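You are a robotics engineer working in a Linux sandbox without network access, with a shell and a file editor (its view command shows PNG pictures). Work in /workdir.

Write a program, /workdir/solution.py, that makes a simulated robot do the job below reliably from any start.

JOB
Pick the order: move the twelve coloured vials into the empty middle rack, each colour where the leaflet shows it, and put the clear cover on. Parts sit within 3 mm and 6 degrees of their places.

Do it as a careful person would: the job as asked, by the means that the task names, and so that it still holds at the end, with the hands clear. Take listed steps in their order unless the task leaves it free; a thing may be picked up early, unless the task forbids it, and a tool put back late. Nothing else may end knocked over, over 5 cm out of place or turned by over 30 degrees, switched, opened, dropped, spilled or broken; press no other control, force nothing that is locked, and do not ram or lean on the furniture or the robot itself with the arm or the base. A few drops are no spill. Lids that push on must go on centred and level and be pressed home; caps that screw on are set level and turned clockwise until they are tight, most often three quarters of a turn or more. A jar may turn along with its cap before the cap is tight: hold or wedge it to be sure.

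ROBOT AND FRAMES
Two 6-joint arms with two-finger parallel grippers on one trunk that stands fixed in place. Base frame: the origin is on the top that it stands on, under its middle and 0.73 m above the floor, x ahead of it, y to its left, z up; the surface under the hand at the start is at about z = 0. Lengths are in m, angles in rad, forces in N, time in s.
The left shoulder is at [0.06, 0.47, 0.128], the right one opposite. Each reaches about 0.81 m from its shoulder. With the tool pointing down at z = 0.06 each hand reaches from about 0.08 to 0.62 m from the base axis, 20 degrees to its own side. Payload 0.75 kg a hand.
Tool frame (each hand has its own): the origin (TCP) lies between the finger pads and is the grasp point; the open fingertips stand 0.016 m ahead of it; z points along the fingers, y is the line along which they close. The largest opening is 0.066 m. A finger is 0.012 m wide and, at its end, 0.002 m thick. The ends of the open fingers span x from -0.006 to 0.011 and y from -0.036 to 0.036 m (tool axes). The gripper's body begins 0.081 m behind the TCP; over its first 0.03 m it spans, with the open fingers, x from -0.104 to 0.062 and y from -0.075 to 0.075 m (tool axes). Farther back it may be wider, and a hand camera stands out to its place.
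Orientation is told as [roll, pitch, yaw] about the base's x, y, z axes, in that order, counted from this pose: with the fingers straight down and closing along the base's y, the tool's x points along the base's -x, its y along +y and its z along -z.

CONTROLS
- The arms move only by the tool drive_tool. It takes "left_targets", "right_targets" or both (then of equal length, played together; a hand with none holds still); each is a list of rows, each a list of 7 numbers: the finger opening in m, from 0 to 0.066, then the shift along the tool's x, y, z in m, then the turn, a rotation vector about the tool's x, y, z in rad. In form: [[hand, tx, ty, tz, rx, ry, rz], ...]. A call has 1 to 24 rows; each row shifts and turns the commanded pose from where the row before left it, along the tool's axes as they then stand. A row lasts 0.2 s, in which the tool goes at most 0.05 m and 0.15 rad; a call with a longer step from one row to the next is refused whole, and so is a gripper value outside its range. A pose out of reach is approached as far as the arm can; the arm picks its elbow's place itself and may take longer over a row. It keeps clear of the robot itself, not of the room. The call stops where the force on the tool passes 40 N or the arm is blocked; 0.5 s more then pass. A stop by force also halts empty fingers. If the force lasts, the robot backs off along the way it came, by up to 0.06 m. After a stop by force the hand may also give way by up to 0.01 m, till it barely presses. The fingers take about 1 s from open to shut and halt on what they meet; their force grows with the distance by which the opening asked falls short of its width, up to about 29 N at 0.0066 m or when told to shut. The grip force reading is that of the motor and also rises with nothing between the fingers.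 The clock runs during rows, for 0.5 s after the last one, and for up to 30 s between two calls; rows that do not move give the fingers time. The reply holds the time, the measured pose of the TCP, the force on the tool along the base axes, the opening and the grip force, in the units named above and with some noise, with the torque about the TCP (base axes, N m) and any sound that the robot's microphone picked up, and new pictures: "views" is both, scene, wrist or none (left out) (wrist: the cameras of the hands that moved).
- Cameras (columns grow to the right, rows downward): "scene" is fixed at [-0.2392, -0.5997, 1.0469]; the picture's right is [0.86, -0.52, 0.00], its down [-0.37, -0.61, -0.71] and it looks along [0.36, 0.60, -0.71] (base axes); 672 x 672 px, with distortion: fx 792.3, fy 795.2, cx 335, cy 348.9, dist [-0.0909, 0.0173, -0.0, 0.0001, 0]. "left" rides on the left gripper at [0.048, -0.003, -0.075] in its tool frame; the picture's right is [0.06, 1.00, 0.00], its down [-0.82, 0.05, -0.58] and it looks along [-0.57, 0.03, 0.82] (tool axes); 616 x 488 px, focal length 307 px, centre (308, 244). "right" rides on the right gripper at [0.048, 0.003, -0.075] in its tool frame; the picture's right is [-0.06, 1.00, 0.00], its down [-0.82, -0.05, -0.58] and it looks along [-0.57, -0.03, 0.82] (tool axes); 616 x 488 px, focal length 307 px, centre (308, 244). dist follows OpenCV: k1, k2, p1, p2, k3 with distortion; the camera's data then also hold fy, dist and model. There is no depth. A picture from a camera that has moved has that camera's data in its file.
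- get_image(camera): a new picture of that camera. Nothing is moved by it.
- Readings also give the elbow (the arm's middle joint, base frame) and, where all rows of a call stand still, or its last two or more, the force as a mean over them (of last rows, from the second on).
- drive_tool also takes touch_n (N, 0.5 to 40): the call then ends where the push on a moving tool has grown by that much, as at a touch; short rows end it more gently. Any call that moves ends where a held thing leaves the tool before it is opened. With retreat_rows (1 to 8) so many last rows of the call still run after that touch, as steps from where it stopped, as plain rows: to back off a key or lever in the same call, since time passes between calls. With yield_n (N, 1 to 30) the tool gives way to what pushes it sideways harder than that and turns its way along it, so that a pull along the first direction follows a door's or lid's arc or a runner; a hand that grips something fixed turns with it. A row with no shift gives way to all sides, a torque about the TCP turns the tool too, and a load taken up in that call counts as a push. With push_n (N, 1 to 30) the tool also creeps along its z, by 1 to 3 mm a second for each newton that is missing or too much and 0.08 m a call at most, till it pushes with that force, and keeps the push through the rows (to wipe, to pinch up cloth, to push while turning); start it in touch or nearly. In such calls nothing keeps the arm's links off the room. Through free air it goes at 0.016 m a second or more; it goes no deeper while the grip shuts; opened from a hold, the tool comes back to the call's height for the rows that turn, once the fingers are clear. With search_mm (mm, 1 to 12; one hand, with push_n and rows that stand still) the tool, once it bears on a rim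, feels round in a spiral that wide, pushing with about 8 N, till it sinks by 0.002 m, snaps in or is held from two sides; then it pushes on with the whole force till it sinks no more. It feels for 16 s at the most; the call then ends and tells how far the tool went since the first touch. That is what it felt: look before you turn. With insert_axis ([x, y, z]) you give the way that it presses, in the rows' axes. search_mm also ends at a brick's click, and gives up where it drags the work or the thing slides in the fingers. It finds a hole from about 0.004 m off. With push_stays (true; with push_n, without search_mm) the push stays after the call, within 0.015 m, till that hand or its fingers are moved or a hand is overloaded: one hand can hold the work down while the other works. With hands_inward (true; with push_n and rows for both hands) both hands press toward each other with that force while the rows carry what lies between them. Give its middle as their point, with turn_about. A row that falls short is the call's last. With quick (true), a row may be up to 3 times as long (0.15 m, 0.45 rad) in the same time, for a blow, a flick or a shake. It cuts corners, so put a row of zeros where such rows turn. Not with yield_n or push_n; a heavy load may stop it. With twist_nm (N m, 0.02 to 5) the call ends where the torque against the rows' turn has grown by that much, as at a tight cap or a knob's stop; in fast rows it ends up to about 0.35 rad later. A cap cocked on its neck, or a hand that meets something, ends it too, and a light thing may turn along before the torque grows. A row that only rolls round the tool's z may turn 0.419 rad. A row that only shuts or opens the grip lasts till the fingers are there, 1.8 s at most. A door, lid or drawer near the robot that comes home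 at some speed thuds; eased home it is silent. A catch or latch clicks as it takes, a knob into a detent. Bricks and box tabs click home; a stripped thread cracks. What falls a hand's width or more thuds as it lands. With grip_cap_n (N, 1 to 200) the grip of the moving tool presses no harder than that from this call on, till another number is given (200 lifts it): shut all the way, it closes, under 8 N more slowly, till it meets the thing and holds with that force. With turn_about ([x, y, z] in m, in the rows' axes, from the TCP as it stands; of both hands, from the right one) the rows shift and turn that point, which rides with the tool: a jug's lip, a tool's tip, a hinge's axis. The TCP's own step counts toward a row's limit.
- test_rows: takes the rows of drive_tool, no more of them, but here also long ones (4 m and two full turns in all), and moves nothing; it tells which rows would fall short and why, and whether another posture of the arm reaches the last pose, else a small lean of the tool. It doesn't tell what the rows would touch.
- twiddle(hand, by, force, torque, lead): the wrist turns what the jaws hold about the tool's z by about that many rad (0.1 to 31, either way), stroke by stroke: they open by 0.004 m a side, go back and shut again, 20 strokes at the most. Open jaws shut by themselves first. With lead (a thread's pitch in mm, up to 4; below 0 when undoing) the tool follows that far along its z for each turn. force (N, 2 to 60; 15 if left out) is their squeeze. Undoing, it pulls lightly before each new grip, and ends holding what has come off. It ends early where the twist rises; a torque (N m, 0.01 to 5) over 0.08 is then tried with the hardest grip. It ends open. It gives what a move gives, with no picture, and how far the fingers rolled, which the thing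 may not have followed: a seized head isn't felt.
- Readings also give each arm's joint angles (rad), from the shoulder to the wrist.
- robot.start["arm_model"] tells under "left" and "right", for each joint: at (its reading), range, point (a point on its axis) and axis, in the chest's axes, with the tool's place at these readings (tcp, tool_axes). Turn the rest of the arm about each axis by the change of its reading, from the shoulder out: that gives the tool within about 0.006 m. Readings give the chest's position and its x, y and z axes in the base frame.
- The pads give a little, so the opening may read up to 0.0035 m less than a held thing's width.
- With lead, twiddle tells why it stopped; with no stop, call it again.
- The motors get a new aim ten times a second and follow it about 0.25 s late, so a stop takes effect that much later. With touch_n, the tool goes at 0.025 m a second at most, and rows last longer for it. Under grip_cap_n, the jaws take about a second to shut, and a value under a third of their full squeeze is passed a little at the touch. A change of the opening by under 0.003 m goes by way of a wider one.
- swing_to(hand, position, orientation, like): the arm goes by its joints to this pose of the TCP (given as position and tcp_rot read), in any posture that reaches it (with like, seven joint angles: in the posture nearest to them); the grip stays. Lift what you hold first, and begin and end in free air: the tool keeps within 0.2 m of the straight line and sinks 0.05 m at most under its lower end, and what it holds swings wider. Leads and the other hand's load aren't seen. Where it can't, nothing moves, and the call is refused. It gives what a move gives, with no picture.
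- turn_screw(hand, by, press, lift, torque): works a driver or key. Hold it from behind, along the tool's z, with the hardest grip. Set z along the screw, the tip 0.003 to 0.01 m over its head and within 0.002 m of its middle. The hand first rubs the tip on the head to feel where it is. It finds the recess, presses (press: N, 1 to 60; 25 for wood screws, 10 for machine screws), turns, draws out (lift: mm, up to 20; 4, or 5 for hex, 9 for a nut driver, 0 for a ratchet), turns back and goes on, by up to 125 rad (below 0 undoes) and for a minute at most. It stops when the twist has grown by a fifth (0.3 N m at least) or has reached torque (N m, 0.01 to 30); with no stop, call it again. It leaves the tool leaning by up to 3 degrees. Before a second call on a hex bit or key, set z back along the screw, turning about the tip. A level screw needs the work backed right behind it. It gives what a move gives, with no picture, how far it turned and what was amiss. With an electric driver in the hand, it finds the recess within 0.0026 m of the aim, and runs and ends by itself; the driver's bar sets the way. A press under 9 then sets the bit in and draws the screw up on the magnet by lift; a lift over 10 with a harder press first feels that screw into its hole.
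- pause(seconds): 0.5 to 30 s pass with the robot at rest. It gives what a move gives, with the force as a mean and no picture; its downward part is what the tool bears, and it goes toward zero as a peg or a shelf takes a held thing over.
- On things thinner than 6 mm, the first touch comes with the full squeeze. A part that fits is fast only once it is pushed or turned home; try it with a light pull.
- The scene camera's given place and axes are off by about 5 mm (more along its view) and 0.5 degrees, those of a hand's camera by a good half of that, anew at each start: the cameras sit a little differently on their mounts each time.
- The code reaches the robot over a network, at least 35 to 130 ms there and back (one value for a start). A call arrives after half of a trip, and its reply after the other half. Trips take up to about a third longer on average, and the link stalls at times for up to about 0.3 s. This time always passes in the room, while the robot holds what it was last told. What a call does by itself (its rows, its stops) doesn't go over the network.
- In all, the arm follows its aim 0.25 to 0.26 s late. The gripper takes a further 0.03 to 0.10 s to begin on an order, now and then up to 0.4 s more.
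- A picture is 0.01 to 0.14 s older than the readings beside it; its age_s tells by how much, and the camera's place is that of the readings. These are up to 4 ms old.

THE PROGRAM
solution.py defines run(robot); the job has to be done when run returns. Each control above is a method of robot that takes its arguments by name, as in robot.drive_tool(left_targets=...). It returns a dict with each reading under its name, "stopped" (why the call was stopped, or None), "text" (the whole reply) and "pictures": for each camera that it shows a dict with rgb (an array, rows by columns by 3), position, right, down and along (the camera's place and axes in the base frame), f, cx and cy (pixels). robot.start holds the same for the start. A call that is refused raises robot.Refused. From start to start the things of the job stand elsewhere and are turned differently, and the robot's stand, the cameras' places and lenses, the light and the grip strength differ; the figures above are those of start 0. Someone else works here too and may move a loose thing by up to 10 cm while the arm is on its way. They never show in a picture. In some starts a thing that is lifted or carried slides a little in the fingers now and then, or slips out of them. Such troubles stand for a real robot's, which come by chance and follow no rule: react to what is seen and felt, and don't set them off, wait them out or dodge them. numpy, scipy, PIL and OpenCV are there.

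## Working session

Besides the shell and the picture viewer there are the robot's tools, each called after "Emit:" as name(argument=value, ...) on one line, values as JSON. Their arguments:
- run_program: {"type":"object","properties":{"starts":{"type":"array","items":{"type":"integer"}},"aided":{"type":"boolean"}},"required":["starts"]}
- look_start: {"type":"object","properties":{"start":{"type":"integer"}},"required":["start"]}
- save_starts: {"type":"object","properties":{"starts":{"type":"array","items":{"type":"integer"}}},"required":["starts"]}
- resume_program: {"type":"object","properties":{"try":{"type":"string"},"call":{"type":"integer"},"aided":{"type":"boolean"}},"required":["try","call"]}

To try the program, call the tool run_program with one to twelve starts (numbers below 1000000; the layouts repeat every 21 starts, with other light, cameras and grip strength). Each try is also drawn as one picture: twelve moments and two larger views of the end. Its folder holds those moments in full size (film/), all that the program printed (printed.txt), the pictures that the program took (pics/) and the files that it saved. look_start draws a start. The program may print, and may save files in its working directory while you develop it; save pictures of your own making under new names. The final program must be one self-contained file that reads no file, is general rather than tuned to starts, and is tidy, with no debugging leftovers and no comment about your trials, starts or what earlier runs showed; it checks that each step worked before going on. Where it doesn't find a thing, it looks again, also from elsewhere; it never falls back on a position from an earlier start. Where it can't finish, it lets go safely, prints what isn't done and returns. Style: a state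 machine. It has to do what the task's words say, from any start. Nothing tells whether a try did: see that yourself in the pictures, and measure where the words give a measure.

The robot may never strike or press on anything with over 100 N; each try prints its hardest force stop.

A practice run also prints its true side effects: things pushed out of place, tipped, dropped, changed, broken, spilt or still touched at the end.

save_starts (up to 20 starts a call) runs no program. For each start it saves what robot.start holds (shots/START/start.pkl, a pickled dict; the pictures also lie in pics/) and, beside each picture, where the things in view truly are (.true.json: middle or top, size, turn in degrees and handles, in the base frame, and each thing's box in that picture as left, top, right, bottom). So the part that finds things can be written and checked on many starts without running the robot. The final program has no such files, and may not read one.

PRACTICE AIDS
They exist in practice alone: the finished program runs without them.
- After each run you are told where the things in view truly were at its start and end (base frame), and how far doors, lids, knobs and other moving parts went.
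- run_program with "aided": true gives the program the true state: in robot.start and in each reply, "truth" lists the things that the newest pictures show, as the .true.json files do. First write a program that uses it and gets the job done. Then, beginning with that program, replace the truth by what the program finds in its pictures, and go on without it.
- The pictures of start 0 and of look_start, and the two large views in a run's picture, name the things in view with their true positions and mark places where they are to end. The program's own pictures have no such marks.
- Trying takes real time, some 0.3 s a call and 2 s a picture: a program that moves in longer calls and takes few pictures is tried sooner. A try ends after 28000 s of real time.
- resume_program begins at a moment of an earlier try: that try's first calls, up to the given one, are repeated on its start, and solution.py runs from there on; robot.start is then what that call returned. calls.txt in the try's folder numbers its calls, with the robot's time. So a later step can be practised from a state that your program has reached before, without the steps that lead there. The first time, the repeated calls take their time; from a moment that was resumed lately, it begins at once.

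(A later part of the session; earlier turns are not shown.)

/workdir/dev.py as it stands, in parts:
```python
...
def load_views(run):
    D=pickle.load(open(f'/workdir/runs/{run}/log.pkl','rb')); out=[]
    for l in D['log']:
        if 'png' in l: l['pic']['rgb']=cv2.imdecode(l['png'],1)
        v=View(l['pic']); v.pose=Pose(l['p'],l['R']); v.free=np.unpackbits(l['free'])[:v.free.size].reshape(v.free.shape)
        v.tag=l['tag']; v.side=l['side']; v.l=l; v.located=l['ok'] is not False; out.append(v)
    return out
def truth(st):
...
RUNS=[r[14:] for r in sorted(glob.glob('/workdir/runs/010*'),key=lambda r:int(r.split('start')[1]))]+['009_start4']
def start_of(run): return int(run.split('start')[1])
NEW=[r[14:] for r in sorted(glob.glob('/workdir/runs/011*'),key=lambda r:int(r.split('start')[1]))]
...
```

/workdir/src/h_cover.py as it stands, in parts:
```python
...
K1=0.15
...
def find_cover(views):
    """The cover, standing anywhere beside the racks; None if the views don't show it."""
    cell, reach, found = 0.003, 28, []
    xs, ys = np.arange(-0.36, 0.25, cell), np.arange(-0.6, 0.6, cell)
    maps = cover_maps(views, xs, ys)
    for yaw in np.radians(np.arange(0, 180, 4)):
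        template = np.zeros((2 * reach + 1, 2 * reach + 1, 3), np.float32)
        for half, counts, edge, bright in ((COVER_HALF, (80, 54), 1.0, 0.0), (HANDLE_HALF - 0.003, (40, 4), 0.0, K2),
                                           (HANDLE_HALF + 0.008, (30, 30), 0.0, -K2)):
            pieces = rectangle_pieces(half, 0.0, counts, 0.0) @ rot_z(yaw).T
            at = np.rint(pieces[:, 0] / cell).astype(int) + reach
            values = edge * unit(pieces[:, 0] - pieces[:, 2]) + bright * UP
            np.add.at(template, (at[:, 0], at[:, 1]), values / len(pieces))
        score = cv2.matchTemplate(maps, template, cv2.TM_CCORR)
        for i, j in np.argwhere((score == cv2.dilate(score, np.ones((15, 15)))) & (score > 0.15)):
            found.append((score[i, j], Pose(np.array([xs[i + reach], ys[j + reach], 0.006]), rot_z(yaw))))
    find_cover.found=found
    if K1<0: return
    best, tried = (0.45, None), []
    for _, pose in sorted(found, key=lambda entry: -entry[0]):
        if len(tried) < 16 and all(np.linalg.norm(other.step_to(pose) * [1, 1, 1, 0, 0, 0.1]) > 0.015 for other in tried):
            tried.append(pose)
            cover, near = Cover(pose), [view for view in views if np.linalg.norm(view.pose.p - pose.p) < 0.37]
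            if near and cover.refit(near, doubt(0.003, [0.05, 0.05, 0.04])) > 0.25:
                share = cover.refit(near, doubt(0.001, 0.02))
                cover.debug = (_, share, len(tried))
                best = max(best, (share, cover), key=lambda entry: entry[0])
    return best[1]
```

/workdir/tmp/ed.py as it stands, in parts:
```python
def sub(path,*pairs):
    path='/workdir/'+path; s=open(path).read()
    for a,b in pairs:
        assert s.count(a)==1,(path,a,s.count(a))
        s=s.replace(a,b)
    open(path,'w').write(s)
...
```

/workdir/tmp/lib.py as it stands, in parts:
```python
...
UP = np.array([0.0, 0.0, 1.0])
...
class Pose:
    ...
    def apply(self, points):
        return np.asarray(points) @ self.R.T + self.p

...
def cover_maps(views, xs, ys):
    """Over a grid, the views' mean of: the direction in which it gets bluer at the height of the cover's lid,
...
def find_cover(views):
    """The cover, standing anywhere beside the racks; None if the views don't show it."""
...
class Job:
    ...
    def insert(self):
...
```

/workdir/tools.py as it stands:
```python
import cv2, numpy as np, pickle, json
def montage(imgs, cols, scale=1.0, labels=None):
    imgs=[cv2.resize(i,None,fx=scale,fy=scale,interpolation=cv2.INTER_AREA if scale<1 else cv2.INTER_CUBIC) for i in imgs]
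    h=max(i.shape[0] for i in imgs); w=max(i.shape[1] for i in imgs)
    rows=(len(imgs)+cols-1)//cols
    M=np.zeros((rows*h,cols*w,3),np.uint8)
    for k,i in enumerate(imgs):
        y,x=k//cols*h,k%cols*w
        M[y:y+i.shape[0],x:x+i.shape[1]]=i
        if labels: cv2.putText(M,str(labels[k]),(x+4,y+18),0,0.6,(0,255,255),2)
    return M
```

```bash
cd /workdir && cat src/j_job.py exp/dbg.py dev.py
```

```text
# ----------------------------------------------------------------------------------------------
# The job, as a state machine
# ----------------------------------------------------------------------------------------------
STATIONS = ((-0.03, 0.08), (-0.11, 0.14), (-0.2, 0.07), (-0.2, 0.22), (-0.17, 0.35), (-0.11, 0.27),
            (-0.03, 0.33), (0.03, 0.2), (0.11, 0.33), (0.13, 0.2), (0.09, 0.07))  # x and |y| of what is looked at
FAR_STATIONS = ((-0.28, 0.15), (-0.1, 0.48), (0.05, 0.48), (0.2, 0.45), (0.22, 0.3))
# Kept clear of until the first survey has shown what is there: the leaflet's side, and all that lies about.
UNSEEN = [Solid(Pose(np.array([0.273, 0.0, 0.105]), rot_y(np.radians(30))), (0.05, 0.4, 0.15)),
          upright((0, 0), (0.25, 0.65), 0.068)]
MOST_TROUBLES, MOST_PICKS = 14, 50


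class State(Enum):
    FIND_BOARD = auto()
    SURVEY = auto()
    CHOOSE = auto()
    TAKE = auto()
    CARRY = auto()
    INSERT = auto()
    SET_DOWN = auto()
    CHECK_RACK = auto()
    CHOOSE_COVER = auto()
    PUT_COVER = auto()
    CHECK_COVER = auto()
    RECOVER = auto()
    FINISH = auto()
    DONE = auto()


class Job:
    def __init__(self, robot):
        self.robot, self.random = robot, np.random.default_rng(0)
        self.arms = [Arm(robot, "right"), Arm(robot, "left")]
        self.arm = self.arms[1]  # the arm at work; the other one is parked
        self.leaflet = self.order = self.cover = None
        self.vials, self.towel, self.stocked = [], [], set(range(12, len(WELLS)))
        self.thing = self.move = self.hold = self.planner = None  # what is being moved, and how
        self.surveys = self.troubles = self.picks = self.misses = 0
        self.covered = False

    def run(self):
        state = State.FIND_BOARD
        while state is not State.DONE:
            try:
                state = getattr(self, state.name.lower())()
            except (Trouble, self.robot.Refused) as trouble:
                print(f"{state.name}: {trouble}")
                self.troubles += 1
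                state = State.RECOVER if self.troubles < MOST_TROUBLES else State.FINISH

    # -- what is known ------------------------------------------------------------------------
    def solids(self):
        """All that a hand has to keep away from, but for the thing that it is after."""
        solids = fixtures(self.arm.base) + self.towel + ([self.leaflet.solid()] if self.leaflet else UNSEEN)
        solids += [upright(WELLS[well], (CAP_RADIUS,) * 2, SEATED + CAP_LENGTH / 2, is_round=True) for well in self.stocked]
        solids += [vial.solid() for vial in self.vials if vial is not self.thing]
        return solids + (self.cover.solids() if self.cover and self.cover is not self.thing else [])

    def spheres(self):
        hand = hand_spheres(max(self.arm.opening, self.arm.width))
        if self.hold is None:
            return hand
        return np.concatenate([hand, np.c_[self.hold.apply(self.thing.spheres[:, :3]), self.thing.spheres[:, 3]]])

    def placed(self, vial):
        return vial.well is not None and vial.well < 12 and self.order[vial.well] == vial.colour

    def open_wells(self):
        filled = {vial.well for vial in self.vials if self.placed(vial)}
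        return [well for well in range(12) if well not in filled]

    def locate(self, view):
        standing = [vial.pose.apply(UP * CAP_LENGTH / 2) for vial in self.vials if vial.axis[2] > 0.9]
        return self.arm.locate(view, standing)

    def look(self):
        view = self.arm.picture()
        self.locate(view)
        return view

    # -- moves that several states share ------------------------------------------------------
    def go(self, target, look=False):
        travel(self.arm, target, self.solids(), self.spheres(), look)

    def park(self):
        base = self.arm.base
        self.go(Pose(base.apply([0.25, self.arm.shoulder[1], 0.22]), base.R @ TOOL_DOWN))

    def use(self, arm):
        if arm is not self.arm:
            self.park()
            self.arm = arm

    def views_of(self, points, distance, heading=0.0):
        """Pictures of the points, not yet located, with the fingers wide open."""
        views = []
        rise_clear(self.arm, self.spheres())
        self.arm.opening = WIDE_OPEN
        for point in points:
            pose = viewpoint(self.arm, point, distance, self.solids(), self.spheres(), heading)
            if pose is not None:
                self.go(pose, look=True)
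                views.append(self.arm.picture())
        return views

    def holds(self):
        return self.arm.opening == 0 and self.arm.width > 0.006

    def look_at_load(self):
        """Locates the hand, and finds how the thing now sits in its fingers."""
        if not self.holds():
            raise Trouble("the hand has lost what it held")
        self.thing.pose = self.arm.tool @ self.hold
        view = self.look()
        tool, fits = self.arm.tool, []
        for pitch, loose in ((0, 1), (0, 3), (0.3, 3), (-0.3, 3), (0.6, 3), (-0.6, 3), (1.0, 3), (-1.0, 3)):
            self.thing.pose = tool @ Pose(PINCH - rot_y(pitch) @ PINCH, rot_y(pitch)) @ self.hold
            share = self.thing.refit([view], turned(loose ** 2 * self.thing.play, tool.R))
            fits.append((share - 0.03 * loose, self.thing.pose))
            if share > self.thing.well_seen:
                break
        share, pose = max(fits, key=lambda fit: fit[0])
        if share > 0.3:
            self.hold = tool.inverse() @ pose
        self.thing.pose = tool @ self.hold
        self.share = share

    def lower(self, place, point, height):
        """Brings the load over its place, then down to a height above it, and looks again.
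        Returns the tool's pose with the load in its place; None if the load has slid too far for that."""
        planned = self.hold
        self.go(place @ self.hold.inverse(), look=True)
        for low in (False, True):
            if low:
                self.arm.move((place @ self.hold.inverse()).shifted(height * UP), look=True)
            self.look_at_load()
            if np.linalg.norm(planned.step_to(self.hold) / np.repeat([0.007, 0.2], 3)) > 1:
                rise_clear(self.arm, self.spheres())
                return None
        return place @ self.hold.inverse()

    def let_go(self, opening):
        """Opens the fingers, draws them straight up, and looks."""
        self.arm.grip(opening)
        self.hold = None
        self.arm.creep(self.arm.tool.shifted(0.012 * UP), stride=0.004)
        self.arm.move(raised(self.arm.tool.shifted(0.025 * UP), self.spheres()), look=True)
        return self.look()

    # -- the states ---------------------------------------------------------------------------
    def find_board(self):
        pictures = self.robot.start["pictures"] if self.troubles == 0 else {
            camera: self.robot.get_image(camera=camera)["pictures"][camera] for camera in ("scene", "left", "right")}
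        base = find_board([View(pictures["scene"])]) or find_board([View(picture) for picture in pictures.values()])
        if base is None:
            raise Trouble("the board is not in sight")
        for arm in self.arms:
            arm.start_from(base)
        return State.SURVEY

    def survey(self):
        """Each hand looks over its half of the table, each time from other places."""
        views, self.thing, again = [], None, self.surveys > 0
        for arm in (self.arms[::-1] if again and self.arm is self.arms[1] else self.arms):
            self.use(arm)
            stations = np.array(STATIONS + FAR_STATIONS * (self.misses > 1)) * (1, np.sign(arm.shoulder[1]))
            stations += again * self.random.uniform(-0.025, 0.025, stations.shape)
            own = self.views_of(np.c_[stations, np.full(len(stations), 0.02)], 0.27, self.random.uniform(-0.5, 0.5) * again)
            if not again:
                arm.calibrate_mount(own)
            if sum(self.locate(view) for view in own) < 3:
                raise Trouble("the hand's camera does not recognise the board")
            views += own
        self.surveys, self.misses = self.surveys + 1, self.misses + 1
        self.leaflet = find_leaflet(views) or self.leaflet
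        if self.order is None and self.leaflet:
            self.order = self.leaflet.read(views)
        if self.order is None:
            raise Trouble("the leaflet cannot be read")
        self.towel, self.cover = [Towel(views)], find_cover(views)
        found = find_vials(views, fixtures(self.arm.base) + [self.leaflet.solid()] + self.towel)
        self.vials = [vial for colour in range(4)
                      for vial in [vial for vial in found if vial.colour == colour][:sum(self.order == colour)]]
        self.stocked -= {vial.well for vial in self.vials}
        return State.CHOOSE

    def choose(self):
        """Picks the next well, row by row as the leaflet has it, and a vial for it."""
        wells, loose = self.open_wells(), [vial for vial in self.vials if not self.placed(vial)]
        if not wells:
            return State.CHECK_RACK
        if self.picks >= MOST_PICKS:
            return State.FINISH
        shoulders = np.array([arm.frames()[0].p[:2] for arm in self.arms])
        cost = np.zeros((len(wells), len(loose)))
        for (i, well), (j, vial) in itertools.product(enumerate(wells), enumerate(loose)):
            shoulder = shoulders[np.linalg.norm(shoulders - vial.pose.p[:2], axis=1).argmin()]
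            cost[i, j] = (((WELLS[well] - shoulder) ** 2).sum() + 10 * (vial.colour != self.order[well])
                          - 0.002 * (12 - well) * (vial is self.thing))
        pairs = [(wells[i], loose[j]) for i, j in zip(*linear_sum_assignment(cost)) if cost[i, j] < 5]
        if self.misses < 3 and wells[0] not in dict(pairs):
            raise Trouble(f"no {COLOURS[self.order[wells[0]]]} vial is in sight")
        for well, self.thing in pairs:
            self.planner = Planner(self.arms, well, self.solids())
            self.move = self.planner.take_move(self.thing)
            if np.isfinite(self.move.value):
                return State.TAKE
        raise Trouble("no vial that is needed can be reached")

    def take(self):
        """Grips the chosen thing, if a close look finds it where it was, and lifts it."""
        thing, target = self.thing, self.move.tool
        self.use(self.move.arm)
        rise_clear(self.arm, self.spheres())
        self.arm.opening = HANDLE_GAP if thing is self.cover else VIAL_GAP
        grasp, seen = thing.pose.inverse() @ target, thing.pose
        self.go(target, look=True)
        for height in (None, 0.025):
            if height is not None:
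                if self.arm.tool.p[2] < target.p[2] + height + 0.012:
                    break
                self.arm.move(target.shifted(height * UP), look=True)
            view = self.look()
            self.share = thing.refit([view], doubt([0.002, 0.002, 0.0006 if view.located else 0.002], 0.03))
            if self.share < 0.4 or np.linalg.norm(thing.pose.p - seen.p) > 0.007:
                thing.pose = seen
                raise Trouble("the thing to take is not where it was")
            target = thing.pose @ grasp
        self.picks += 1
        self.arm.move(target.shifted(0.016 * UP))
        if self.arm.creep(target, stride=0.004) > 0.004:
            raise Trouble("the fingers met something")
        self.arm.grip(0.0)
        if not self.holds() or self.arm.width > 0.016:
            raise Trouble("the grip missed")
        self.hold = self.arm.tool.inverse() @ thing.pose
        self.hold = self.hold.shifted([0, -self.hold.apply(thing.pose.local(target.apply(PINCH)))[1], 0])
        if thing is not self.cover and thing.well is not None:
            if self.arm.creep(self.arm.tool.shifted(0.024 * UP), stride=0.004, give=0.006):
                raise Trouble("the vial sticks in its well")
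        rise_clear(self.arm, self.spheres(), look=True)
        self.tries = 0
        return State.CARRY

    def carry(self):
        """Sees how the load is held, and decides where it goes."""
        self.look_at_load()
        if self.thing is self.cover:
            return State.PUT_COVER
        self.move = self.planner.leave_move(self.arm, self.hold, insert=self.tries < 4)
        if not np.isfinite(self.move.value):
            raise Trouble("there is nowhere to put the vial")
        return State.SET_DOWN if self.move.well is None else State.INSERT

    def insert(self):
        vial, self.tries = self.thing, self.tries + 1
        target = self.lower(self.move.tool @ self.hold, FOOT, 0.03)
        if target is None:
            return State.CARRY
        aside = target.R[:, 0] * (1, 1, 0) * (0.0, 0.0, 0.0015, -0.0015, 0.0)[self.tries]
        self.short = self.arm.creep(target.shifted(aside), self.hold.apply(FOOT))
        if self.short > 0.011:
            self.arm.creep(self.arm.tool.shifted(0.012 * UP), self.hold.apply(FOOT), stride=0.004)
            rise_clear(self.arm, self.spheres(), look=True)
            return State.CARRY
        vial.pose = Pose(np.r_[WELLS[self.move.well], SEATED], np.eye(3))
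        self.share = vial.refit([self.let_go(RELEASE_GAP)], doubt([0.0007, 0.0007, 0.001], 0.015))
        if self.share < 0.4 or not self.placed(vial):
            raise Trouble("the vial does not sit in its well")
        self.misses = 0
        return State.CHOOSE

    def set_down(self):
        vial, place = self.thing, self.move.tool @ self.hold
        target = self.lower(place, FOOT, 0.02)
        if target is None:
            return State.CARRY
        self.short = self.arm.creep(target.shifted(-0.003 * UP), self.hold.p, give=0.003)
        vial.pose = Pose(np.r_[self.arm.tool.apply(self.hold.p)[:2], place.p[2]], place.R)
        self.share = vial.refit([self.let_go(VIAL_GAP)], doubt([0.003, 0.003, 0.0006], 0.03))
        if self.share < 0.4:
            raise Trouble("the vial is not where it was put")
        return State.CHOOSE

    def check_rack(self):
        return State.CHOOSE_COVER

    def choose_cover(self):
        if self.cover is None:
            raise Trouble("the cover is not in sight")
        self.thing = self.cover
        self.move = cover_move(self.arms, self.cover, self.solids())
        if not np.isfinite(self.move.value):
            raise Trouble("the cover cannot be reached")
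        return State.TAKE

    def put_cover(self):
        self.tries += 1
        move = best_move(self.arm, self.hold, RACK_LEDGE * UP, rot_z(np.array([0, np.pi])), self.solids(), HANDLE_GAP)
        if not np.isfinite(move.value):
            raise Trouble("the rack cannot be reached with the cover")
        target = self.lower(move.tool @ self.hold, np.zeros(3), 0.02)
        if target is None:
            return State.CARRY
        self.short = self.arm.creep(target.shifted(-0.006 * UP), self.hold.p, give=0.005)
        if self.short > 0.01:
            rise_clear(self.arm, self.spheres(), look=True)
            return State.CARRY
        self.cover.pose = move.tool @ move.hold
        self.let_go(HANDLE_GAP)
        return State.CHECK_COVER

    def check_cover(self):
        self.covered = True
        return State.FINISH

    def recover(self):
        if self.arm.base is None:
            return State.FIND_BOARD
        if self.hold is not None and self.holds():
            rise_clear(self.arm, self.spheres())
            return State.CARRY
        self.hold = None
        if self.arm.opening == 0:
            self.arm.grip(max(VIAL_GAP, self.arm.width + 0.008))
        return State.SURVEY

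    def finish(self):
        self.thing = None
        self.park()
        print("done" if self.covered else f"not done: {self.open_wells()}")
        return State.DONE


def run(robot):
    Job(robot).run()
import pickle, json, time, traceback, os
np.set_printoptions(precision=1,suppress=True,linewidth=220)
ST=int(os.getcwd().split('start')[-1]); OUT=open('out.txt','w'); LOG=[]; G={'state':'','calls':0,'t0':time.time()}
def say(*a): print(*a,file=OUT,flush=True)
def board_true(st):
    T=json.load(open(f'/workdir/shots/{st%21}/pics/000_scene.true.json'))['things']
    b=[t['centre'] for t in T if t['name'].startswith('black') and abs(t['centre'][2]-0.035)<0.001]
    b=max(b,key=lambda c:c[0]); return np.array([b[0]-0.06,b[1]-0.245,0])
BOARD=board_true(ST)
def things(r):
    t=r.get('truth') or []
    return t['things'] if isinstance(t,dict) else t
class Spy:
    def __init__(s,r): s.r=r; s.start=r.start; s.Refused=r.Refused
    def __getattr__(s,n):
        def f(**k):
            G['calls']+=1; rep=getattr(s.r,n)(**k); G['last']=rep
            if rep.get('pictures'): G['pics']=rep['pictures']; G['truth']=things(rep)
            if rep.get('stopped') or 'sound' in rep.get('text','').lower() or 'out of reach' in rep.get('text',''): say('   TEXT',rep['text'][:700].replace('\n',' | '))
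            return rep
        return f
_pic=Arm.picture
def picture(A):
    v=_pic(A); pic={k:x for k,x in G['pics'][A.side].items() if k!='rgb'}
    v.l=dict(tag=G['state'],side=A.side,pic=pic,png=cv2.imencode('.png',v.rgb)[1],free=np.packbits(v.free),width=A.width,truth=G.get('truth',[]),q=A.q,call=G['calls'],view=v,arm=A,tool=(A.tool.p,A.tool.R),mount=(A.mount.p,A.mount.R)); v.n=len(LOG); LOG.append(v.l); G['view']=v
    return v
Arm.picture=picture
_loc=Arm.locate
def locate(A,v,vials):
    ok=_loc(A,v,vials); v.l['mount']=(A.mount.p,A.mount.R); t=v.pose@A.mount.inverse(); v.l['tool']=(t.p,t.R)
    if G['state']!='survey' or not ok: say('   pic',v.n,A.side,'loc',ok,getattr(v,'innovation',np.zeros(6))*1000,(v.debug[4].mean().round(2),len(v.debug[4])) if hasattr(v,'debug') else '')
    return ok
Arm.locate=locate
_creep=Arm.creep
def creep(A,target,point=FINGERTIP,**k):
    tr=[]; mv=A.move
    def move(*a,**kk):
        mv(*a,**kk); m=(A.tool.apply(point)-target.apply(point))*1000; u=unit((A.tool.p-A.frames()[0].p)*[1,1,0])
        tr.append([m@u,np.cross(u,m)[2],m[2],G['last'][A.side+'_wrist_force'][2]])
    A.move=move
    try: r=_creep(A,target,point,**k); return r
    finally:
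        del A.move
        if tr: tr=np.array(tr); say('   creep r',tr[:,0],'t',tr[:,1],'z',tr[:,2].round(0),'F',tr[:,3].round(0))
Arm.creep=creep
_refit=Thing.refit
def refit(th,views,spread):
    g=th.pose; r=_refit(th,views,spread)
    if G['state']!='survey' and views:
        c=th.solid().pose.p if isinstance(th,Vial) else th.pose.apply(UP*0.0295); T=[t for t in views[-1].l['truth'] if ('vial' in t['name'])==isinstance(th,Vial)]
        t=min(T,key=lambda t:np.linalg.norm(np.array(t['centre'])-BOARD-c),default=None); A=views[-1].arm
        views[-1].l.setdefault('fits',[]).append((getattr(th,'colour',-1),(g.p,g.R),(th.pose.p,th.pose.R),spread,r))
        say('   fit',round(r,2),'step',g.step_to(th.pose)*1000,'tilt',np.degrees(np.arccos(th.pose.R[2,2])).round(1),*(('err(tool)',A.tool.R.T@(c-np.array(t['centre'])+BOARD)*1000,'true tilt',t['tilt']) if t else ()))
    return r
Thing.refit=refit
def wrap(name):
    f=getattr(Job,name)
    def g(J):
        G['state']=name; say(name.upper(),'call',G['calls'],'t',G.get('last',{}).get('time'),'real',round(time.time()-G['t0']))
        try: r=f(J)
        except Exception as e: say('  TROUBLE',repr(e)); raise
        if name=='survey':
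            say('   ',[(COLOURS[v.colour][0],(v.pose.p*1000).round().astype(int).tolist(),round(float(v.score),2)) for v in J.vials],J.cover and J.cover.pose.p*1000)
            if STOP_AFTER_SURVEY: return State.DONE
        if name in('choose','carry','choose_cover') and J.move and J.move.arm and r.name in('TAKE','INSERT','SET_DOWN'):
            m=J.move; say('   ->',r.name,m.arm.side,getattr(J.thing,'colour',None),J.thing.pose.p*1000,'well',J.planner and J.planner.well,'val',round(m.value,1),'beta',np.degrees(np.arctan2(-m.hold.R[0,2],-m.hold.R[2,2])).round(),'hold',m.hold.p*1000,'tool',m.tool.p*1000,'q',m.arm.joints_for(m.tool.p,m.tool.R))
        return r
    setattr(Job,name,g)
for s in State:
    if s is not State.DONE: wrap(s.name.lower())
STOP_AFTER_SURVEY=False
def run(robot):
    J=None
    try: J=Job(Spy(robot)); J.run()
    except Exception: say(traceback.format_exc()); print(traceback.format_exc()[-600:])
    finally:
        say('END call',G['calls'],'real',round(time.time()-G['t0']),'troubles',J.troubles,'picks',J.picks)
        for l in LOG: v=l.pop('view'); l.pop('arm'); l.update(p=v.pose.p,R=v.pose.R,ok=v.located)
        pickle.dump(dict(log=LOG,board=BOARD,arms=[(a.base.p,a.base.R,a.calibration) for a in J.arms]),open('log.pkl','wb'))
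import glob,pickle,json,sys,time
def load(*extra):
    src=''.join(open(f).read() for f in sorted(glob.glob('/workdir/src/*.py')))
    open('/workdir/tmp/lib.py','w').write(src)
    sys.path.insert(0,'/workdir/tmp')
load()
from lib import *
from tools import montage
np.set_printoptions(precision=2,suppress=True,linewidth=200)
def board_true(st):
    T=json.load(open(f'/workdir/shots/{st%21}/pics/000_scene.true.json'))['things']
    b=[t['centre'] for t in T if t['name'].startswith('black') and abs(t['centre'][2]-0.035)<0.001]
    b=max(b,key=lambda c:c[0]); return np.array([b[0]-0.06,b[1]-0.245,0])
def draw_loc(v,s=1):
    im=cv2.resize(v.rgb[...,::-1],None,fx=s,fy=s,interpolation=cv2.INTER_CUBIC).copy()
    if hasattr(v,'debug'):
        m,k,o,w,a=v.debug
        for uv,ok,ww in zip(v.project(m),a,w):
            cv2.circle(im,tuple(np.rint((uv+.5)*s-.5).astype(int).tolist()),2,(0,255,0) if ok else (0,0,255) if ww>.2 else (255,0,255),-1)
    return im
def load_views(run):
    D=pickle.load(open(f'/workdir/runs/{run}/log.pkl','rb')); out=[]
    for l in D['log']:
        if 'png' in l: l['pic']['rgb']=cv2.imdecode(l['png'],1)
        v=View(l['pic']); v.pose=Pose(l['p'],l['R']); v.free=np.unpackbits(l['free'])[:v.free.size].reshape(v.free.shape)
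        v.tag=l['tag']; v.side=l['side']; v.l=l; v.located=l['ok'] is not False; out.append(v)
    return out
def truth(st):
    out=[]
    for s in (st%21,st%21+21):
      for c in ('scene','left','right'):
        try: T=json.load(open(f'/workdir/shots/{s}/pics/000_{c}.true.json'))['things']
        except FileNotFoundError: continue
        for t in T:
            p=np.array(t['centre'])-board_true(st)
            if not any(o['name']==t['name'] and np.linalg.norm(o['p']-p)<0.004 for o in out): out.append(dict(t,p=p))
    if st%21==19: out.append(dict(name='yellow capped vial',p=np.array([0.487,-0.116,0.024])-board_true(19),tilt=0,yaw=0))
    return out
RUNS=[r[14:] for r in sorted(glob.glob('/workdir/runs/010*'),key=lambda r:int(r.split('start')[1]))]+['009_start4']
def start_of(run): return int(run.split('start')[1])
NEW=[r[14:] for r in sorted(glob.glob('/workdir/runs/011*'),key=lambda r:int(r.split('start')[1]))]
class Rb: pass
def arms_of(run):
    st=start_of(run); r=Rb(); r.start=pickle.load(open(f'/workdir/shots/{st%21}/start.pkl','rb')); r.Refused=KeyError
    J=Job(r)
    for a in J.arms: a.start_from(Pose(-board_true(st),np.eye(3)))
    return J
```

View /workdir/start0/pics/000_scene.png

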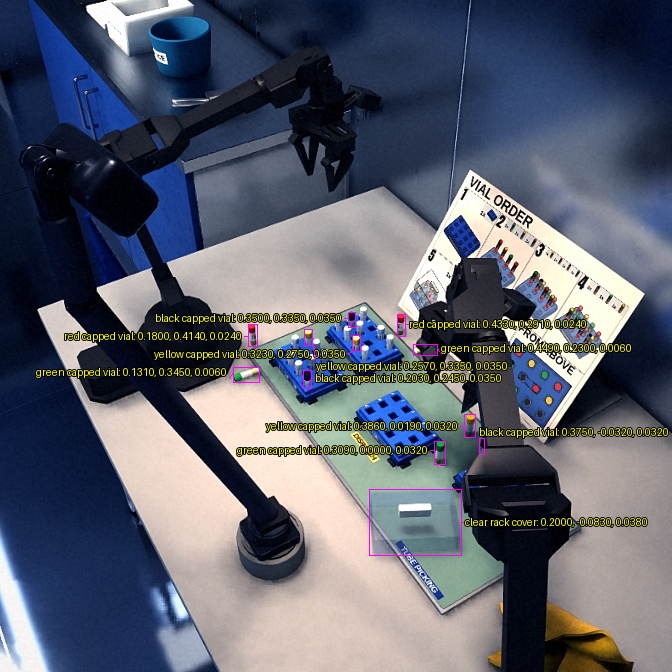

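```bash
cd /workdir && cat tmp/fc.py tmp/fv.py tmp/ed.py tools.py build.py; diff tmp/src_v1/h_cover.py src/h_cover.py | head -80
```

```text
import sys; sys.path.insert(0,'/workdir')
from dev import *
for run in eval(sys.argv[1]):
    V=[v for v in load_views(run) if v.tag=='survey'][:22]; t0=time.time()
    t=[t for t in truth(start_of(run)) if 'cover' in t['name']][0]
    c=find_cover(V)
    if c is None: print(run,'none'); continue
    y=c.pose.R[:,1]
    print(run,(c.pose.apply(UP*0.0295)-t['p'])*1000,round((np.degrees(np.arctan2(y[1],y[0]))-t['yaw']+90)%180-90,1),t['tilt'],np.degrees(np.arccos(c.pose.R[2,2])).round(1),np.array(c.debug),round(time.time()-t0,1))
import sys; sys.path.insert(0,'/workdir')
from dev import *
from multiprocessing import Pool
def one(run):
    cv2.setNumThreads(1)
    V=[v for v in load_views(run) if v.tag=='survey'][:22]; t0=time.time(); out=[]
    lf=find_leaflet(V); tw=[Towel(V)]; cov=find_cover(V)
    found=find_vials(V,fixtures(Pose(-board_true(start_of(run)),np.eye(3)))+[lf.solid()]+tw)
    pickle.dump((lf,tw,cov,found),open(f'/workdir/tmp/world_{run}.pkl','wb'))
    TT=truth(start_of(run)); T=[t for t in TT if 'vial' in t['name'] and 'white' not in t['name']]; tc=[t for t in TT if 'cover' in t['name']][0]
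    used=set(); good=[]
    out.append(f"{run} n={len(found)} {time.time()-t0:.0f}s loc {sum(v.located for v in V)} cover {None if cov is None else ((cov.pose.apply(UP*0.0295)-tc['p'])*1000,np.array(cov.debug))}")
    for t in T:
        c=[(np.linalg.norm(v.solid().pose.p-t['p']),i) for i,v in enumerate(found) if COLOURS[v.colour] in t['name']]
        d,i=min(c,default=(1,0))
        if d>0.012: out.append(f"  MISS {t['name']} {t['p']*1000} {t['tilt']} {round(d*1000)}"); continue
        used.add(i); v=found[i]; tilt=np.degrees(np.arccos(v.axis[2])); good.append(v.scores)
        if d>0.002 or abs(tilt-t['tilt'])>4 or v.score<1.4: out.append(f"  weak {t['name']} {t['p']*1000} {(v.solid().pose.p-t['p'])*1000} {t['tilt']} {round(tilt)} {v.scores}")
    for i,v in enumerate(found):
        if i not in used: out.append(f"  FALSE {COLOURS[v.colour]} {v.pose.p*1000} {v.axis} {v.scores}")
    return out,good
if __name__=='__main__':
  G=[]
  for out,good in Pool(2).imap(one,eval(sys.argv[1])): print('\n'.join(out)); G+=good
  print(np.percentile(G,[0,5,50],axis=0))
def sub(path,*pairs):
    path='/workdir/'+path; s=open(path).read()
    for a,b in pairs:
        assert s.count(a)==1,(path,a,s.count(a))
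        s=s.replace(a,b)
    open(path,'w').write(s)
def between(path,a,b):
    s=open('/workdir/'+path).read(); i=s.index(a); return s[i:s.index(b,i)] if b else s[i:]
import cv2, numpy as np, pickle, json
def montage(imgs, cols, scale=1.0, labels=None):
    imgs=[cv2.resize(i,None,fx=scale,fy=scale,interpolation=cv2.INTER_AREA if scale<1 else cv2.INTER_CUBIC) for i in imgs]
    h=max(i.shape[0] for i in imgs); w=max(i.shape[1] for i in imgs)
    rows=(len(imgs)+cols-1)//cols
    M=np.zeros((rows*h,cols*w,3),np.uint8)
    for k,i in enumerate(imgs):
        y,x=k//cols*h,k%cols*w
        M[y:y+i.shape[0],x:x+i.shape[1]]=i
        if labels: cv2.putText(M,str(labels[k]),(x+4,y+18),0,0.6,(0,255,255),2)
    return M
import glob,sys
src=''.join(open(f).read() for f in sorted(glob.glob('/workdir/src/*.py')))
for f in sys.argv[1:]: src+='\n\n'+open(f).read()
open('/workdir/solution.py','w').write(src)
compile(src,'solution.py','exec')
print(len(src.splitlines()),'lines')
15,16c15,16
< @dataclass
< class Cover:
---
> @dataclass(eq=False)
> class Cover(Thing):
18c18,19
<     spread: np.ndarray = field(default_factory=lambda: doubt(0.003, [0.05, 0.05, 0.04]))
---
>     spheres = np.c_[rectangle_pieces(COVER_HALF, 0.0, (7, 5), 0.0)[:, :2].reshape(-1, 3), np.zeros(48)]
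>     play, well_seen = doubt([0.002, 0.0007, 0.0015], [0.02, 0.04, 0.02]), 0.5
46,51d46
<     def refit(self, views, extra):
<         """Updates its pose from the views, allowing for an extra doubt; returns the share of edges found."""
<         pose, spread, share = fit_body(views, self.pose, self, self.spread + extra)
<         if share > 0.3:
<             self.pose, self.spread = pose, spread
<         return share
53,56c48,54
< 
< def slope_field(views, points, shade, softness):
<     """The views' mean direction (as complex numbers) in which shade rises over a grid; and the same, doubled."""
<     single, double, count = 0, 0, 0.7
---
> K1=0.15
> K2=0.25
> def cover_maps(views, xs, ys):
>     """Over a grid, the views' mean of: the direction in which it gets bluer at the height of the cover's lid,
>     and how much brighter than its surroundings it is at the height of the handle."""
>     total, count = 0, 0.7
>     lid, handle = grid(xs, ys, COVER_TOP + 0.006), grid(xs, ys, HANDLE_TOP + 0.004)
58,64c56,65
<         uv = view.project(points)
<         shown = view.shows(uv, 4) & (np.linalg.norm(points - view.pose.p, axis=-1) < 0.35)
<         along_x, along_y = np.gradient(sample(cv2.GaussianBlur(shade(view.rgb), (0, 0), 1.2), uv))
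<         slope = (along_x + 1j * along_y) * shown
<         size = np.abs(slope) + softness
<         single, double, count = single + slope / size, double + slope ** 2 / size ** 2, count + shown
<     return single / count, double / count
---
>         uv = view.project(lid)
>         shown = view.shows(uv, 4) & (np.linalg.norm(lid - view.pose.p, axis=-1) < 0.33)
>         slope = np.stack(np.gradient(sample(cv2.GaussianBlur(tint(view.rgb), (0, 0), 1.5), uv)), -1)
>         level = sample(log_colour(view.rgb[..., 0]), view.project(handle))
>         size = np.linalg.norm(slope, axis=-1, keepdims=True)
>         far_side = ((view.pose.p - lid)[..., :2] * slope).sum(-1, keepdims=True) > -0.005 * size
>         maps = np.dstack([slope * far_side / (size + 0.01) / (1 + (size / K1) ** 2),
>                           np.clip((level - cv2.blur(level, (11, 11))) / 0.2, -1, 1)])
>         total, count = total + maps * shown[..., None], count + shown[..., None]
>     return (total / count * ~within(lid, RACKS, RACK_HALF + 0.003)[..., None]).astype(np.float32)
70,74c71,72
<     xs, ys = np.arange(-0.36, 0.27, cell), np.arange(-0.6, 0.6, cell)
<     lid = slope_field(views, grid(xs, ys, COVER_TOP + 0.006), tint, 0.03)[0]
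<     handle = slope_field(views, grid(xs, ys, HANDLE_TOP + 0.006), lambda rgb: log_colour(rgb[..., 0]), 0.1)[1]
<     lid[within(grid(xs, ys, 0), RACKS, RACK_HALF + 0.003)] = 0
<     fields = np.stack([lid.real, lid.imag, handle.real, handle.imag], -1).astype(np.float32)
---
>     xs, ys = np.arange(-0.36, 0.25, cell), np.arange(-0.6, 0.6, cell)
>     maps = cover_maps(views, xs, ys)
76,79c74,77
<         template = np.zeros((2 * reach + 1, 2 * reach + 1, 2), complex)
<         for layer, half, counts in ((0, COVER_HALF, (80, 54)), (1, HANDLE_HALF, (40, 10))):
<             pieces = rectangle_pieces(half, 0.0, counts) @ rot_z(yaw).T
<             inwards = unit(pieces[:, 0] - pieces[:, 2]) @ [1, 1j, 0]
---
>         template = np.zeros((2 * reach + 1, 2 * reach + 1, 3), np.float32)
>         for half, counts, edge, bright in ((COVER_HALF, (80, 54), 1.0, 0.0), (HANDLE_HALF - 0.003, (40, 4), 0.0, K2),
>                                            (HANDLE_HALF + 0.008, (30, 30), 0.0, -K2)):
>             pieces = rectangle_pieces(half, 0.0, counts, 0.0) @ rot_z(yaw).T
81,92c79,95
<             np.add.at(template, (at[:, 0], at[:, 1], layer), inwards ** (1 + layer) / len(pieces))
<         score = cv2.matchTemplate(fields, template.view(float).astype(np.float32), cv2.TM_CCORR)
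<         i, j = np.unravel_index(score.argmax(), score.shape)
<         found.append((score[i, j], Pose(np.array([xs[i + reach], ys[j + reach], 0.006]), rot_z(yaw))))
<     for _, pose in sorted(found, key=lambda entry: -entry[0])[:6]:
<         cover = Cover(pose)
<         near = [view for view in views if np.linalg.norm(view.pose.p - pose.p) < 0.37]
<         share=cover.refit(near, 0) > 0.3 and cover.refit(near, doubt(0.001, 0.02))
<         cover.debug=(_,share,sorted([f[0] for f in found if np.linalg.norm(f[1].p-pose.p)>0.03]+[0])[-1])
<         if share > 0.45:
```

```bash
cd /workdir && cat > tmp/fc2.py <<'E'
import sys; sys.path.insert(0,'/workdir')
from dev import *
import lib
from multiprocessing import Pool
def one(run):
    cv2.setNumThreads(1)
    V=[v for v in load_views(run) if v.tag=='survey'][:22]
    t=[t for t in truth(start_of(run)) if 'cover' in t['name']][0]; out=run+' '
    for K2 in (0.25,0.5,0.8):
        lib.K1=9; lib.K2=K2; t0=time.time()
        c=find_cover(V)
        F=find_cover.found
        def good(p):
            y=p.R[:,1]; return np.linalg.norm(p.p[:2]-t['p'][:2])<0.009 and abs((np.degrees(np.arctan2(y[1],y[0]))-t['yaw']+90)%180-90)<7
        g=max([s for s,p in F if good(p)],default=0); b=max([s for s,p in F if np.linalg.norm(p.p[:2]-t['p'][:2])>0.02],default=0.15)
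        out+=f" | {g:.2f}/{b:.2f} "+('none' if c is None else f"{np.linalg.norm(c.pose.apply(UP*0.0295)-t['p'])*1000:.1f} sh {c.debug[1]:.2f} n{c.debug[2]} {time.time()-t0:.0f}s")
    return out
if __name__=='__main__':
    for o in Pool(2).imap(one,NEW+RUNS): print(o)
E
OMP_NUM_THREADS=1 python3 tmp/fc2.py
```

```text
011_start1  | 0.25/0.31 0.2 sh 0.58 n8 1s | 0.37/0.48 none | 0.52/0.72 none
011_start3  | 0.63/0.26 0.3 sh 0.65 n2 2s | 0.94/0.41 0.3 sh 0.65 n2 2s | 1.30/0.62 0.3 sh 0.65 n2 2s
011_start5  | 0.50/0.27 1.3 sh 0.67 n4 1s | 0.74/0.42 1.3 sh 0.67 n4 1s | 1.02/0.67 1.3 sh 0.67 n5 1s
011_start6  | 0.48/0.28 0.8 sh 0.66 n3 1s | 0.71/0.44 0.8 sh 0.66 n3 1s | 0.99/0.68 0.8 sh 0.66 n3 1s
011_start8  | 0.52/0.29 0.8 sh 0.78 n1 1s | 0.82/0.45 0.8 sh 0.78 n1 1s | 1.18/0.68 0.8 sh 0.78 n1 1s
011_start9  | 0.65/0.25 0.9 sh 0.68 n3 2s | 0.96/0.43 0.9 sh 0.68 n2 2s | 1.35/0.65 0.9 sh 0.68 n2 2s
011_start12  | 0.65/0.30 0.4 sh 0.69 n2 2s | 0.93/0.45 0.4 sh 0.69 n2 2s | 1.26/0.73 0.4 sh 0.69 n2 2s
011_start13  | 0.53/0.27 0.8 sh 0.81 n1 2s | 0.76/0.49 0.8 sh 0.81 n4 1s | 1.03/0.76 0.8 sh 0.81 n5 1s
011_start14  | 0.28/0.31 0.8 sh 0.69 n4 1s | 0.42/0.51 0.8 sh 0.69 n8 1s | 0.60/0.76 0.8 sh 0.69 n12 1s
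011_start18  | 0.50/0.27 0.1 sh 0.73 n2 1s | 0.74/0.45 0.1 sh 0.74 n3 1s | 1.03/0.66 0.1 sh 0.74 n3 1s
010_start0  | 0.47/0.29 1.4 sh 0.58 n2 1s | 0.69/0.48 1.4 sh 0.59 n1 1s | 0.96/0.73 1.4 sh 0.59 n1 1s
010_start2  | 0.46/0.34 0.7 sh 0.73 n13 1s | 0.74/0.57 0.6 sh 0.73 n4 1s | 1.08/0.84 0.6 sh 0.73 n3 1s
010_start7  | 0.46/0.37 1.0 sh 0.66 n1 1s | 0.72/0.49 1.2 sh 0.67 n2 1s | 1.02/0.75 1.2 sh 0.67 n2 1s
010_start8  | 0.29/0.35 0.5 sh 0.85 n15 1s | 0.36/0.52 none | 0.45/0.75 none
010_start10  | 0.42/0.33 0.6 sh 0.74 n1 1s | 0.61/0.49 0.6 sh 0.74 n1 1s | 0.85/0.71 0.6 sh 0.74 n1 1s
010_start11  | 0.34/0.31 0.3 sh 0.61 n6 1s | 0.50/0.47 0.3 sh 0.61 n10 1s | 0.69/0.67 0.3 sh 0.60 n1 1s
010_start14  | 0.28/0.30 0.7 sh 0.64 n5 1s | 0.41/0.49 none | 0.58/0.72 none
010_start15  | 0.46/0.32 0.5 sh 0.79 n14 1s | 0.67/0.49 0.5 sh 0.78 n1 1s | 0.92/0.69 0.5 sh 0.78 n1 1s
010_start16  | 0.47/0.26 0.3 sh 0.66 n2 1s | 0.71/0.42 0.3 sh 0.66 n3 1s | 1.01/0.66 0.3 sh 0.66 n3 1s
010_start17  | 0.29/0.28 0.8 sh 0.78 n1 1s | 0.38/0.44 none | 0.50/0.68 none
010_start19  | 0.35/0.28 0.6 sh 0.76 n8 1s | 0.48/0.49 0.6 sh 0.76 n12 1s | 0.64/0.75 0.6 sh 0.76 n15 1s
010_start20  | 0.39/0.32 0.6 sh 0.81 n8 1s | 0.54/0.52 0.6 sh 0.81 n7 1s | 0.72/0.75 0.6 sh 0.81 n5 1s
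009_start4  | 0.47/0.33 0.7 sh 0.81 n2 1s | 0.68/0.53 0.7 sh 0.81 n2 1s | 0.96/0.77 0.7 sh 0.81 n2 1s
```

```bash
cd /workdir && cat > tmp/fc3.py <<'E'
import sys; sys.path.insert(0,'/workdir')
from dev import *
import lib
lib.K1=9
ims=[]
for run in ('011_start1','011_start14','011_start3'):
    V=[v for v in load_views(run) if v.tag=='survey'][:22]
    t=[t for t in truth(start_of(run)) if 'cover' in t['name']][0]
    xs,ys=t['p'][0]+np.arange(-0.1,0.1,0.003),t['p'][1]+np.arange(-0.1,0.1,0.003)
    m=cover_maps(V,xs,ys)
    ims.append(cv2.resize(np.clip(128+160*m,0,255).astype(np.uint8),(300,300),interpolation=0))
    near=sorted(V,key=lambda v:np.linalg.norm(v.pose.p-t['p']))[:4]
    print(run,t['p'],t['tilt'],[round(np.linalg.norm(v.pose.p-t['p']),2) for v in near])
    for v in near: ims.append(cv2.resize(v.rgb[...,::-1],(379,300)))
cv2.imwrite('tmp/o.png',montage(ims,5))
E
python3 tmp/fc3.py
```

```text
011_start1 [-0.06 -0.2   0.04] 0 [np.float64(0.26), np.float64(0.27), np.float64(0.27), np.float64(0.27)]
011_start14 [-0.16 -0.17  0.04] 5 [np.float64(0.26), np.float64(0.27), np.float64(0.27), np.float64(0.28)]
011_start3 [-0.09 -0.24  0.04] 0 [np.float64(0.26), np.float64(0.26), np.float64(0.27), np.float64(0.28)]
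```

View /workdir/tmp/o.png

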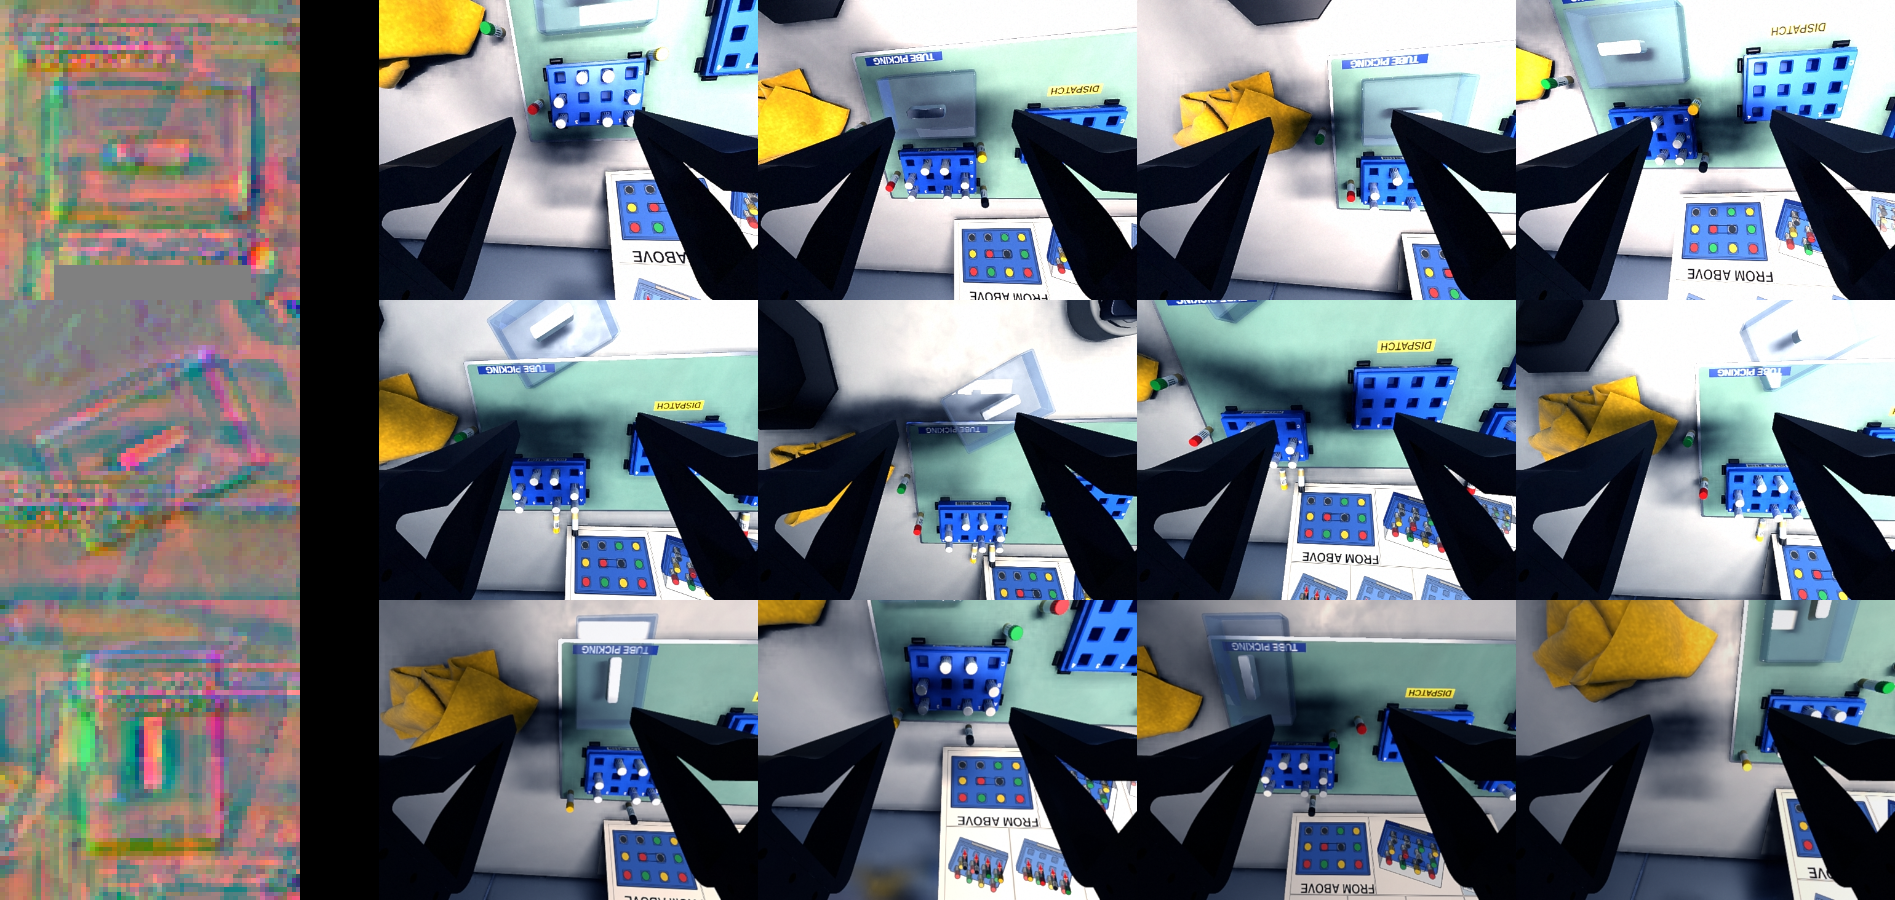

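```bash
cd /workdir && python3 - <<'E'
import sys; sys.path.insert(0,'tmp')
from ed import *
sub('src/h_cover.py',("K1=0.15\nK2=0.25\n",""),(" / (1 + (size / K1) ** 2),\n                          np.clip",", np.clip"),
 ("(40, 4), 0.0, K2)","(40, 4), 0.0, 0.25)"),("0.0, -K2)","0.0, -0.25)"),("    find_cover.found=found\n    if K1<0: return\n",""),("len(tried) < 16","len(tried) < 48"))
E
OMP_NUM_THREADS=1 python3 tmp/fv.py NEW+RUNS
```

```text
011_start1 n=12 12s loc 22 cover (array([-0.15,  0.06,  0.09]), array([ 0.2 ,  0.59, 30.  ]))
  weak black capped vial [-124.  162.   32.] [-0.07  0.11  0.38] 0 0 [0.45 0.81 0.52 1.38]
011_start3 n=12 13s loc 22 cover (array([-0.21,  0.06, -0.2 ]), array([0.47, 0.65, 2.  ]))
011_start5 n=12 14s loc 22 cover (array([-0.59,  0.66, -0.91]), array([0.29, 0.67, 4.  ]))
011_start6 n=12 13s loc 22 cover (array([ 0.2 , -0.05, -0.73]), array([0.29, 0.66, 3.  ]))
011_start8 n=12 12s loc 22 cover (array([-0.04, -0.05, -0.81]), array([0.52, 0.78, 1.  ]))
011_start9 n=12 12s loc 22 cover (array([-0.02,  0.31, -0.85]), array([0.41, 0.68, 3.  ]))
  weak red capped vial [-125.  244.   32.] [-0.03  0.47  0.13] 0 0 [0.64 0.75 0.37 1.38]
011_start12 n=12 11s loc 22 cover (array([-0.29,  0.22,  0.09]), array([0.48, 0.69, 2.  ]))
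011_start13 n=12 11s loc 22 cover (array([ 0.04,  0.41, -0.65]), array([0.53, 0.81, 1.  ]))
011_start14 n=12 9s loc 22 cover (array([-0.73,  0.11, -0.18]), array([ 0.21,  0.69, 33.  ]))
011_start18 n=13 10s loc 22 cover (array([-0.  ,  0.03, -0.1 ]), array([0.34, 0.73, 2.  ]))
  weak yellow capped vial [-33. 245.  35.] [0.31 0.2  0.18] 0 0 [0.66 0.53 0.8  1.4 ]
  weak red capped vial [-115.  275.   32.] [-0.02  0.28  0.06] 0 0 [0.63 0.75 0.35 1.37]
  weak black capped vial [-124.  140.   32.] [-0.18 -0.31  0.1 ] 0 0 [0.52 0.7  0.43 1.28]
  FALSE yellow [ -93.45 -488.69    5.91] [-0.01  0.98 -0.21] [0.5  0.52 0.5  1.12]
010_start0 n=12 6s loc 12 cover (array([ 0.48, -0.48, -1.19]), array([0.33, 0.58, 2.  ]))
  weak green capped vial [-159.  255.    6.] [-0.92 -0.13  2.32] 89 92 [0.77 0.92 0.8  1.86]
010_start2 n=12 6s loc 12 cover (array([ 0.08,  0.11, -0.65]), array([ 0.28,  0.73, 13.  ]))
010_start7 n=12 6s loc 12 cover (array([ 0.61,  0.4 , -0.72]), array([0.46, 0.66, 1.  ]))
  weak red capped vial [-159.  234.    6.] [-1.08  0.33  1.7 ] 89 92 [0.77 0.84 0.8  1.78]
010_start8 n=10 6s loc 12 cover (array([ 0.15, -0.25, -0.36]), array([ 0.29,  0.85, 15.  ]))
  MISS green capped vial [-109.  277.   32.] 0 209
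  MISS red capped vial [-87. 245.  35.] 0 177
010_start10 n=12 6s loc 12 cover (array([ 0.44, -0.16, -0.36]), array([0.42, 0.74, 1.  ]))
010_start11 n=12 6s loc 12 cover (array([ 0.22,  0.23, -0.05]), array([0.28, 0.61, 6.  ]))
  weak yellow capped vial [-33. 245.  35.] [0.38 0.04 0.09] 0 0 [0.53 0.57 0.8  1.34]
010_start14 n=12 6s loc 12 cover (array([-0.46,  0.3 , -0.44]), array([0.28, 0.64, 5.  ]))
  weak red capped vial [-159.  261.    6.] [-0.03  0.03  0.8 ] 89 95 [0.77 0.84 0.78 1.77]
  weak black capped vial [ 158. -156.   15.] [ 2.27 -0.25 -1.67] 66 62 [0.71 0.92 0.8  1.82]
  weak red capped vial [  49. -300.   32.] [ 0.41 -0.32 -0.02] 0 0 [0.63 0.77 0.37 1.4 ]
  weak yellow capped vial [ 164. -194.    6.] [ 2.18 -0.45 -2.06] 89 90 [0.57 0.74 0.79 1.54]
010_start15 n=11 6s loc 12 cover (array([ 0.24,  0.16, -0.41]), array([ 0.25,  0.79, 14.  ]))
  weak yellow capped vial [-33. 245.  35.] [0.31 0.03 0.05] 0 0 [0.54 0.55 0.8  1.32]
  MISS black capped vial [-117.  142.   32.] 0 205
010_start16 n=12 6s loc 12 cover (array([-0.09,  0.21, -0.12]), array([0.29, 0.66, 2.  ]))
010_start17 n=11 6s loc 12 cover (array([ 0.27,  0.05, -0.7 ]), array([0.29, 0.78, 1.  ]))
  MISS red capped vial [-117.  205.   32.] 0 247
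010_start19 n=12 6s loc 12 cover (array([ 0.03,  0.36, -0.52]), array([0.26, 0.76, 8.  ]))
010_start20 n=12 5s loc 12 cover (array([-0.03,  0.17, -0.59]), array([0.3 , 0.81, 8.  ]))
  weak black capped vial [-159.  170.    6.] [ 0.2   0.83 -0.87] 89 101 [0.77 0.67 0.79 1.6 ]
009_start4 n=12 6s loc 12 cover (array([ 0.25, -0.09, -0.64]), array([0.35, 0.81, 2.  ]))
[[0.43 0.53 0.31 1.28]
 [0.58 0.7  0.36 1.47]
 [0.8  0.84 0.73 1.71]]
```

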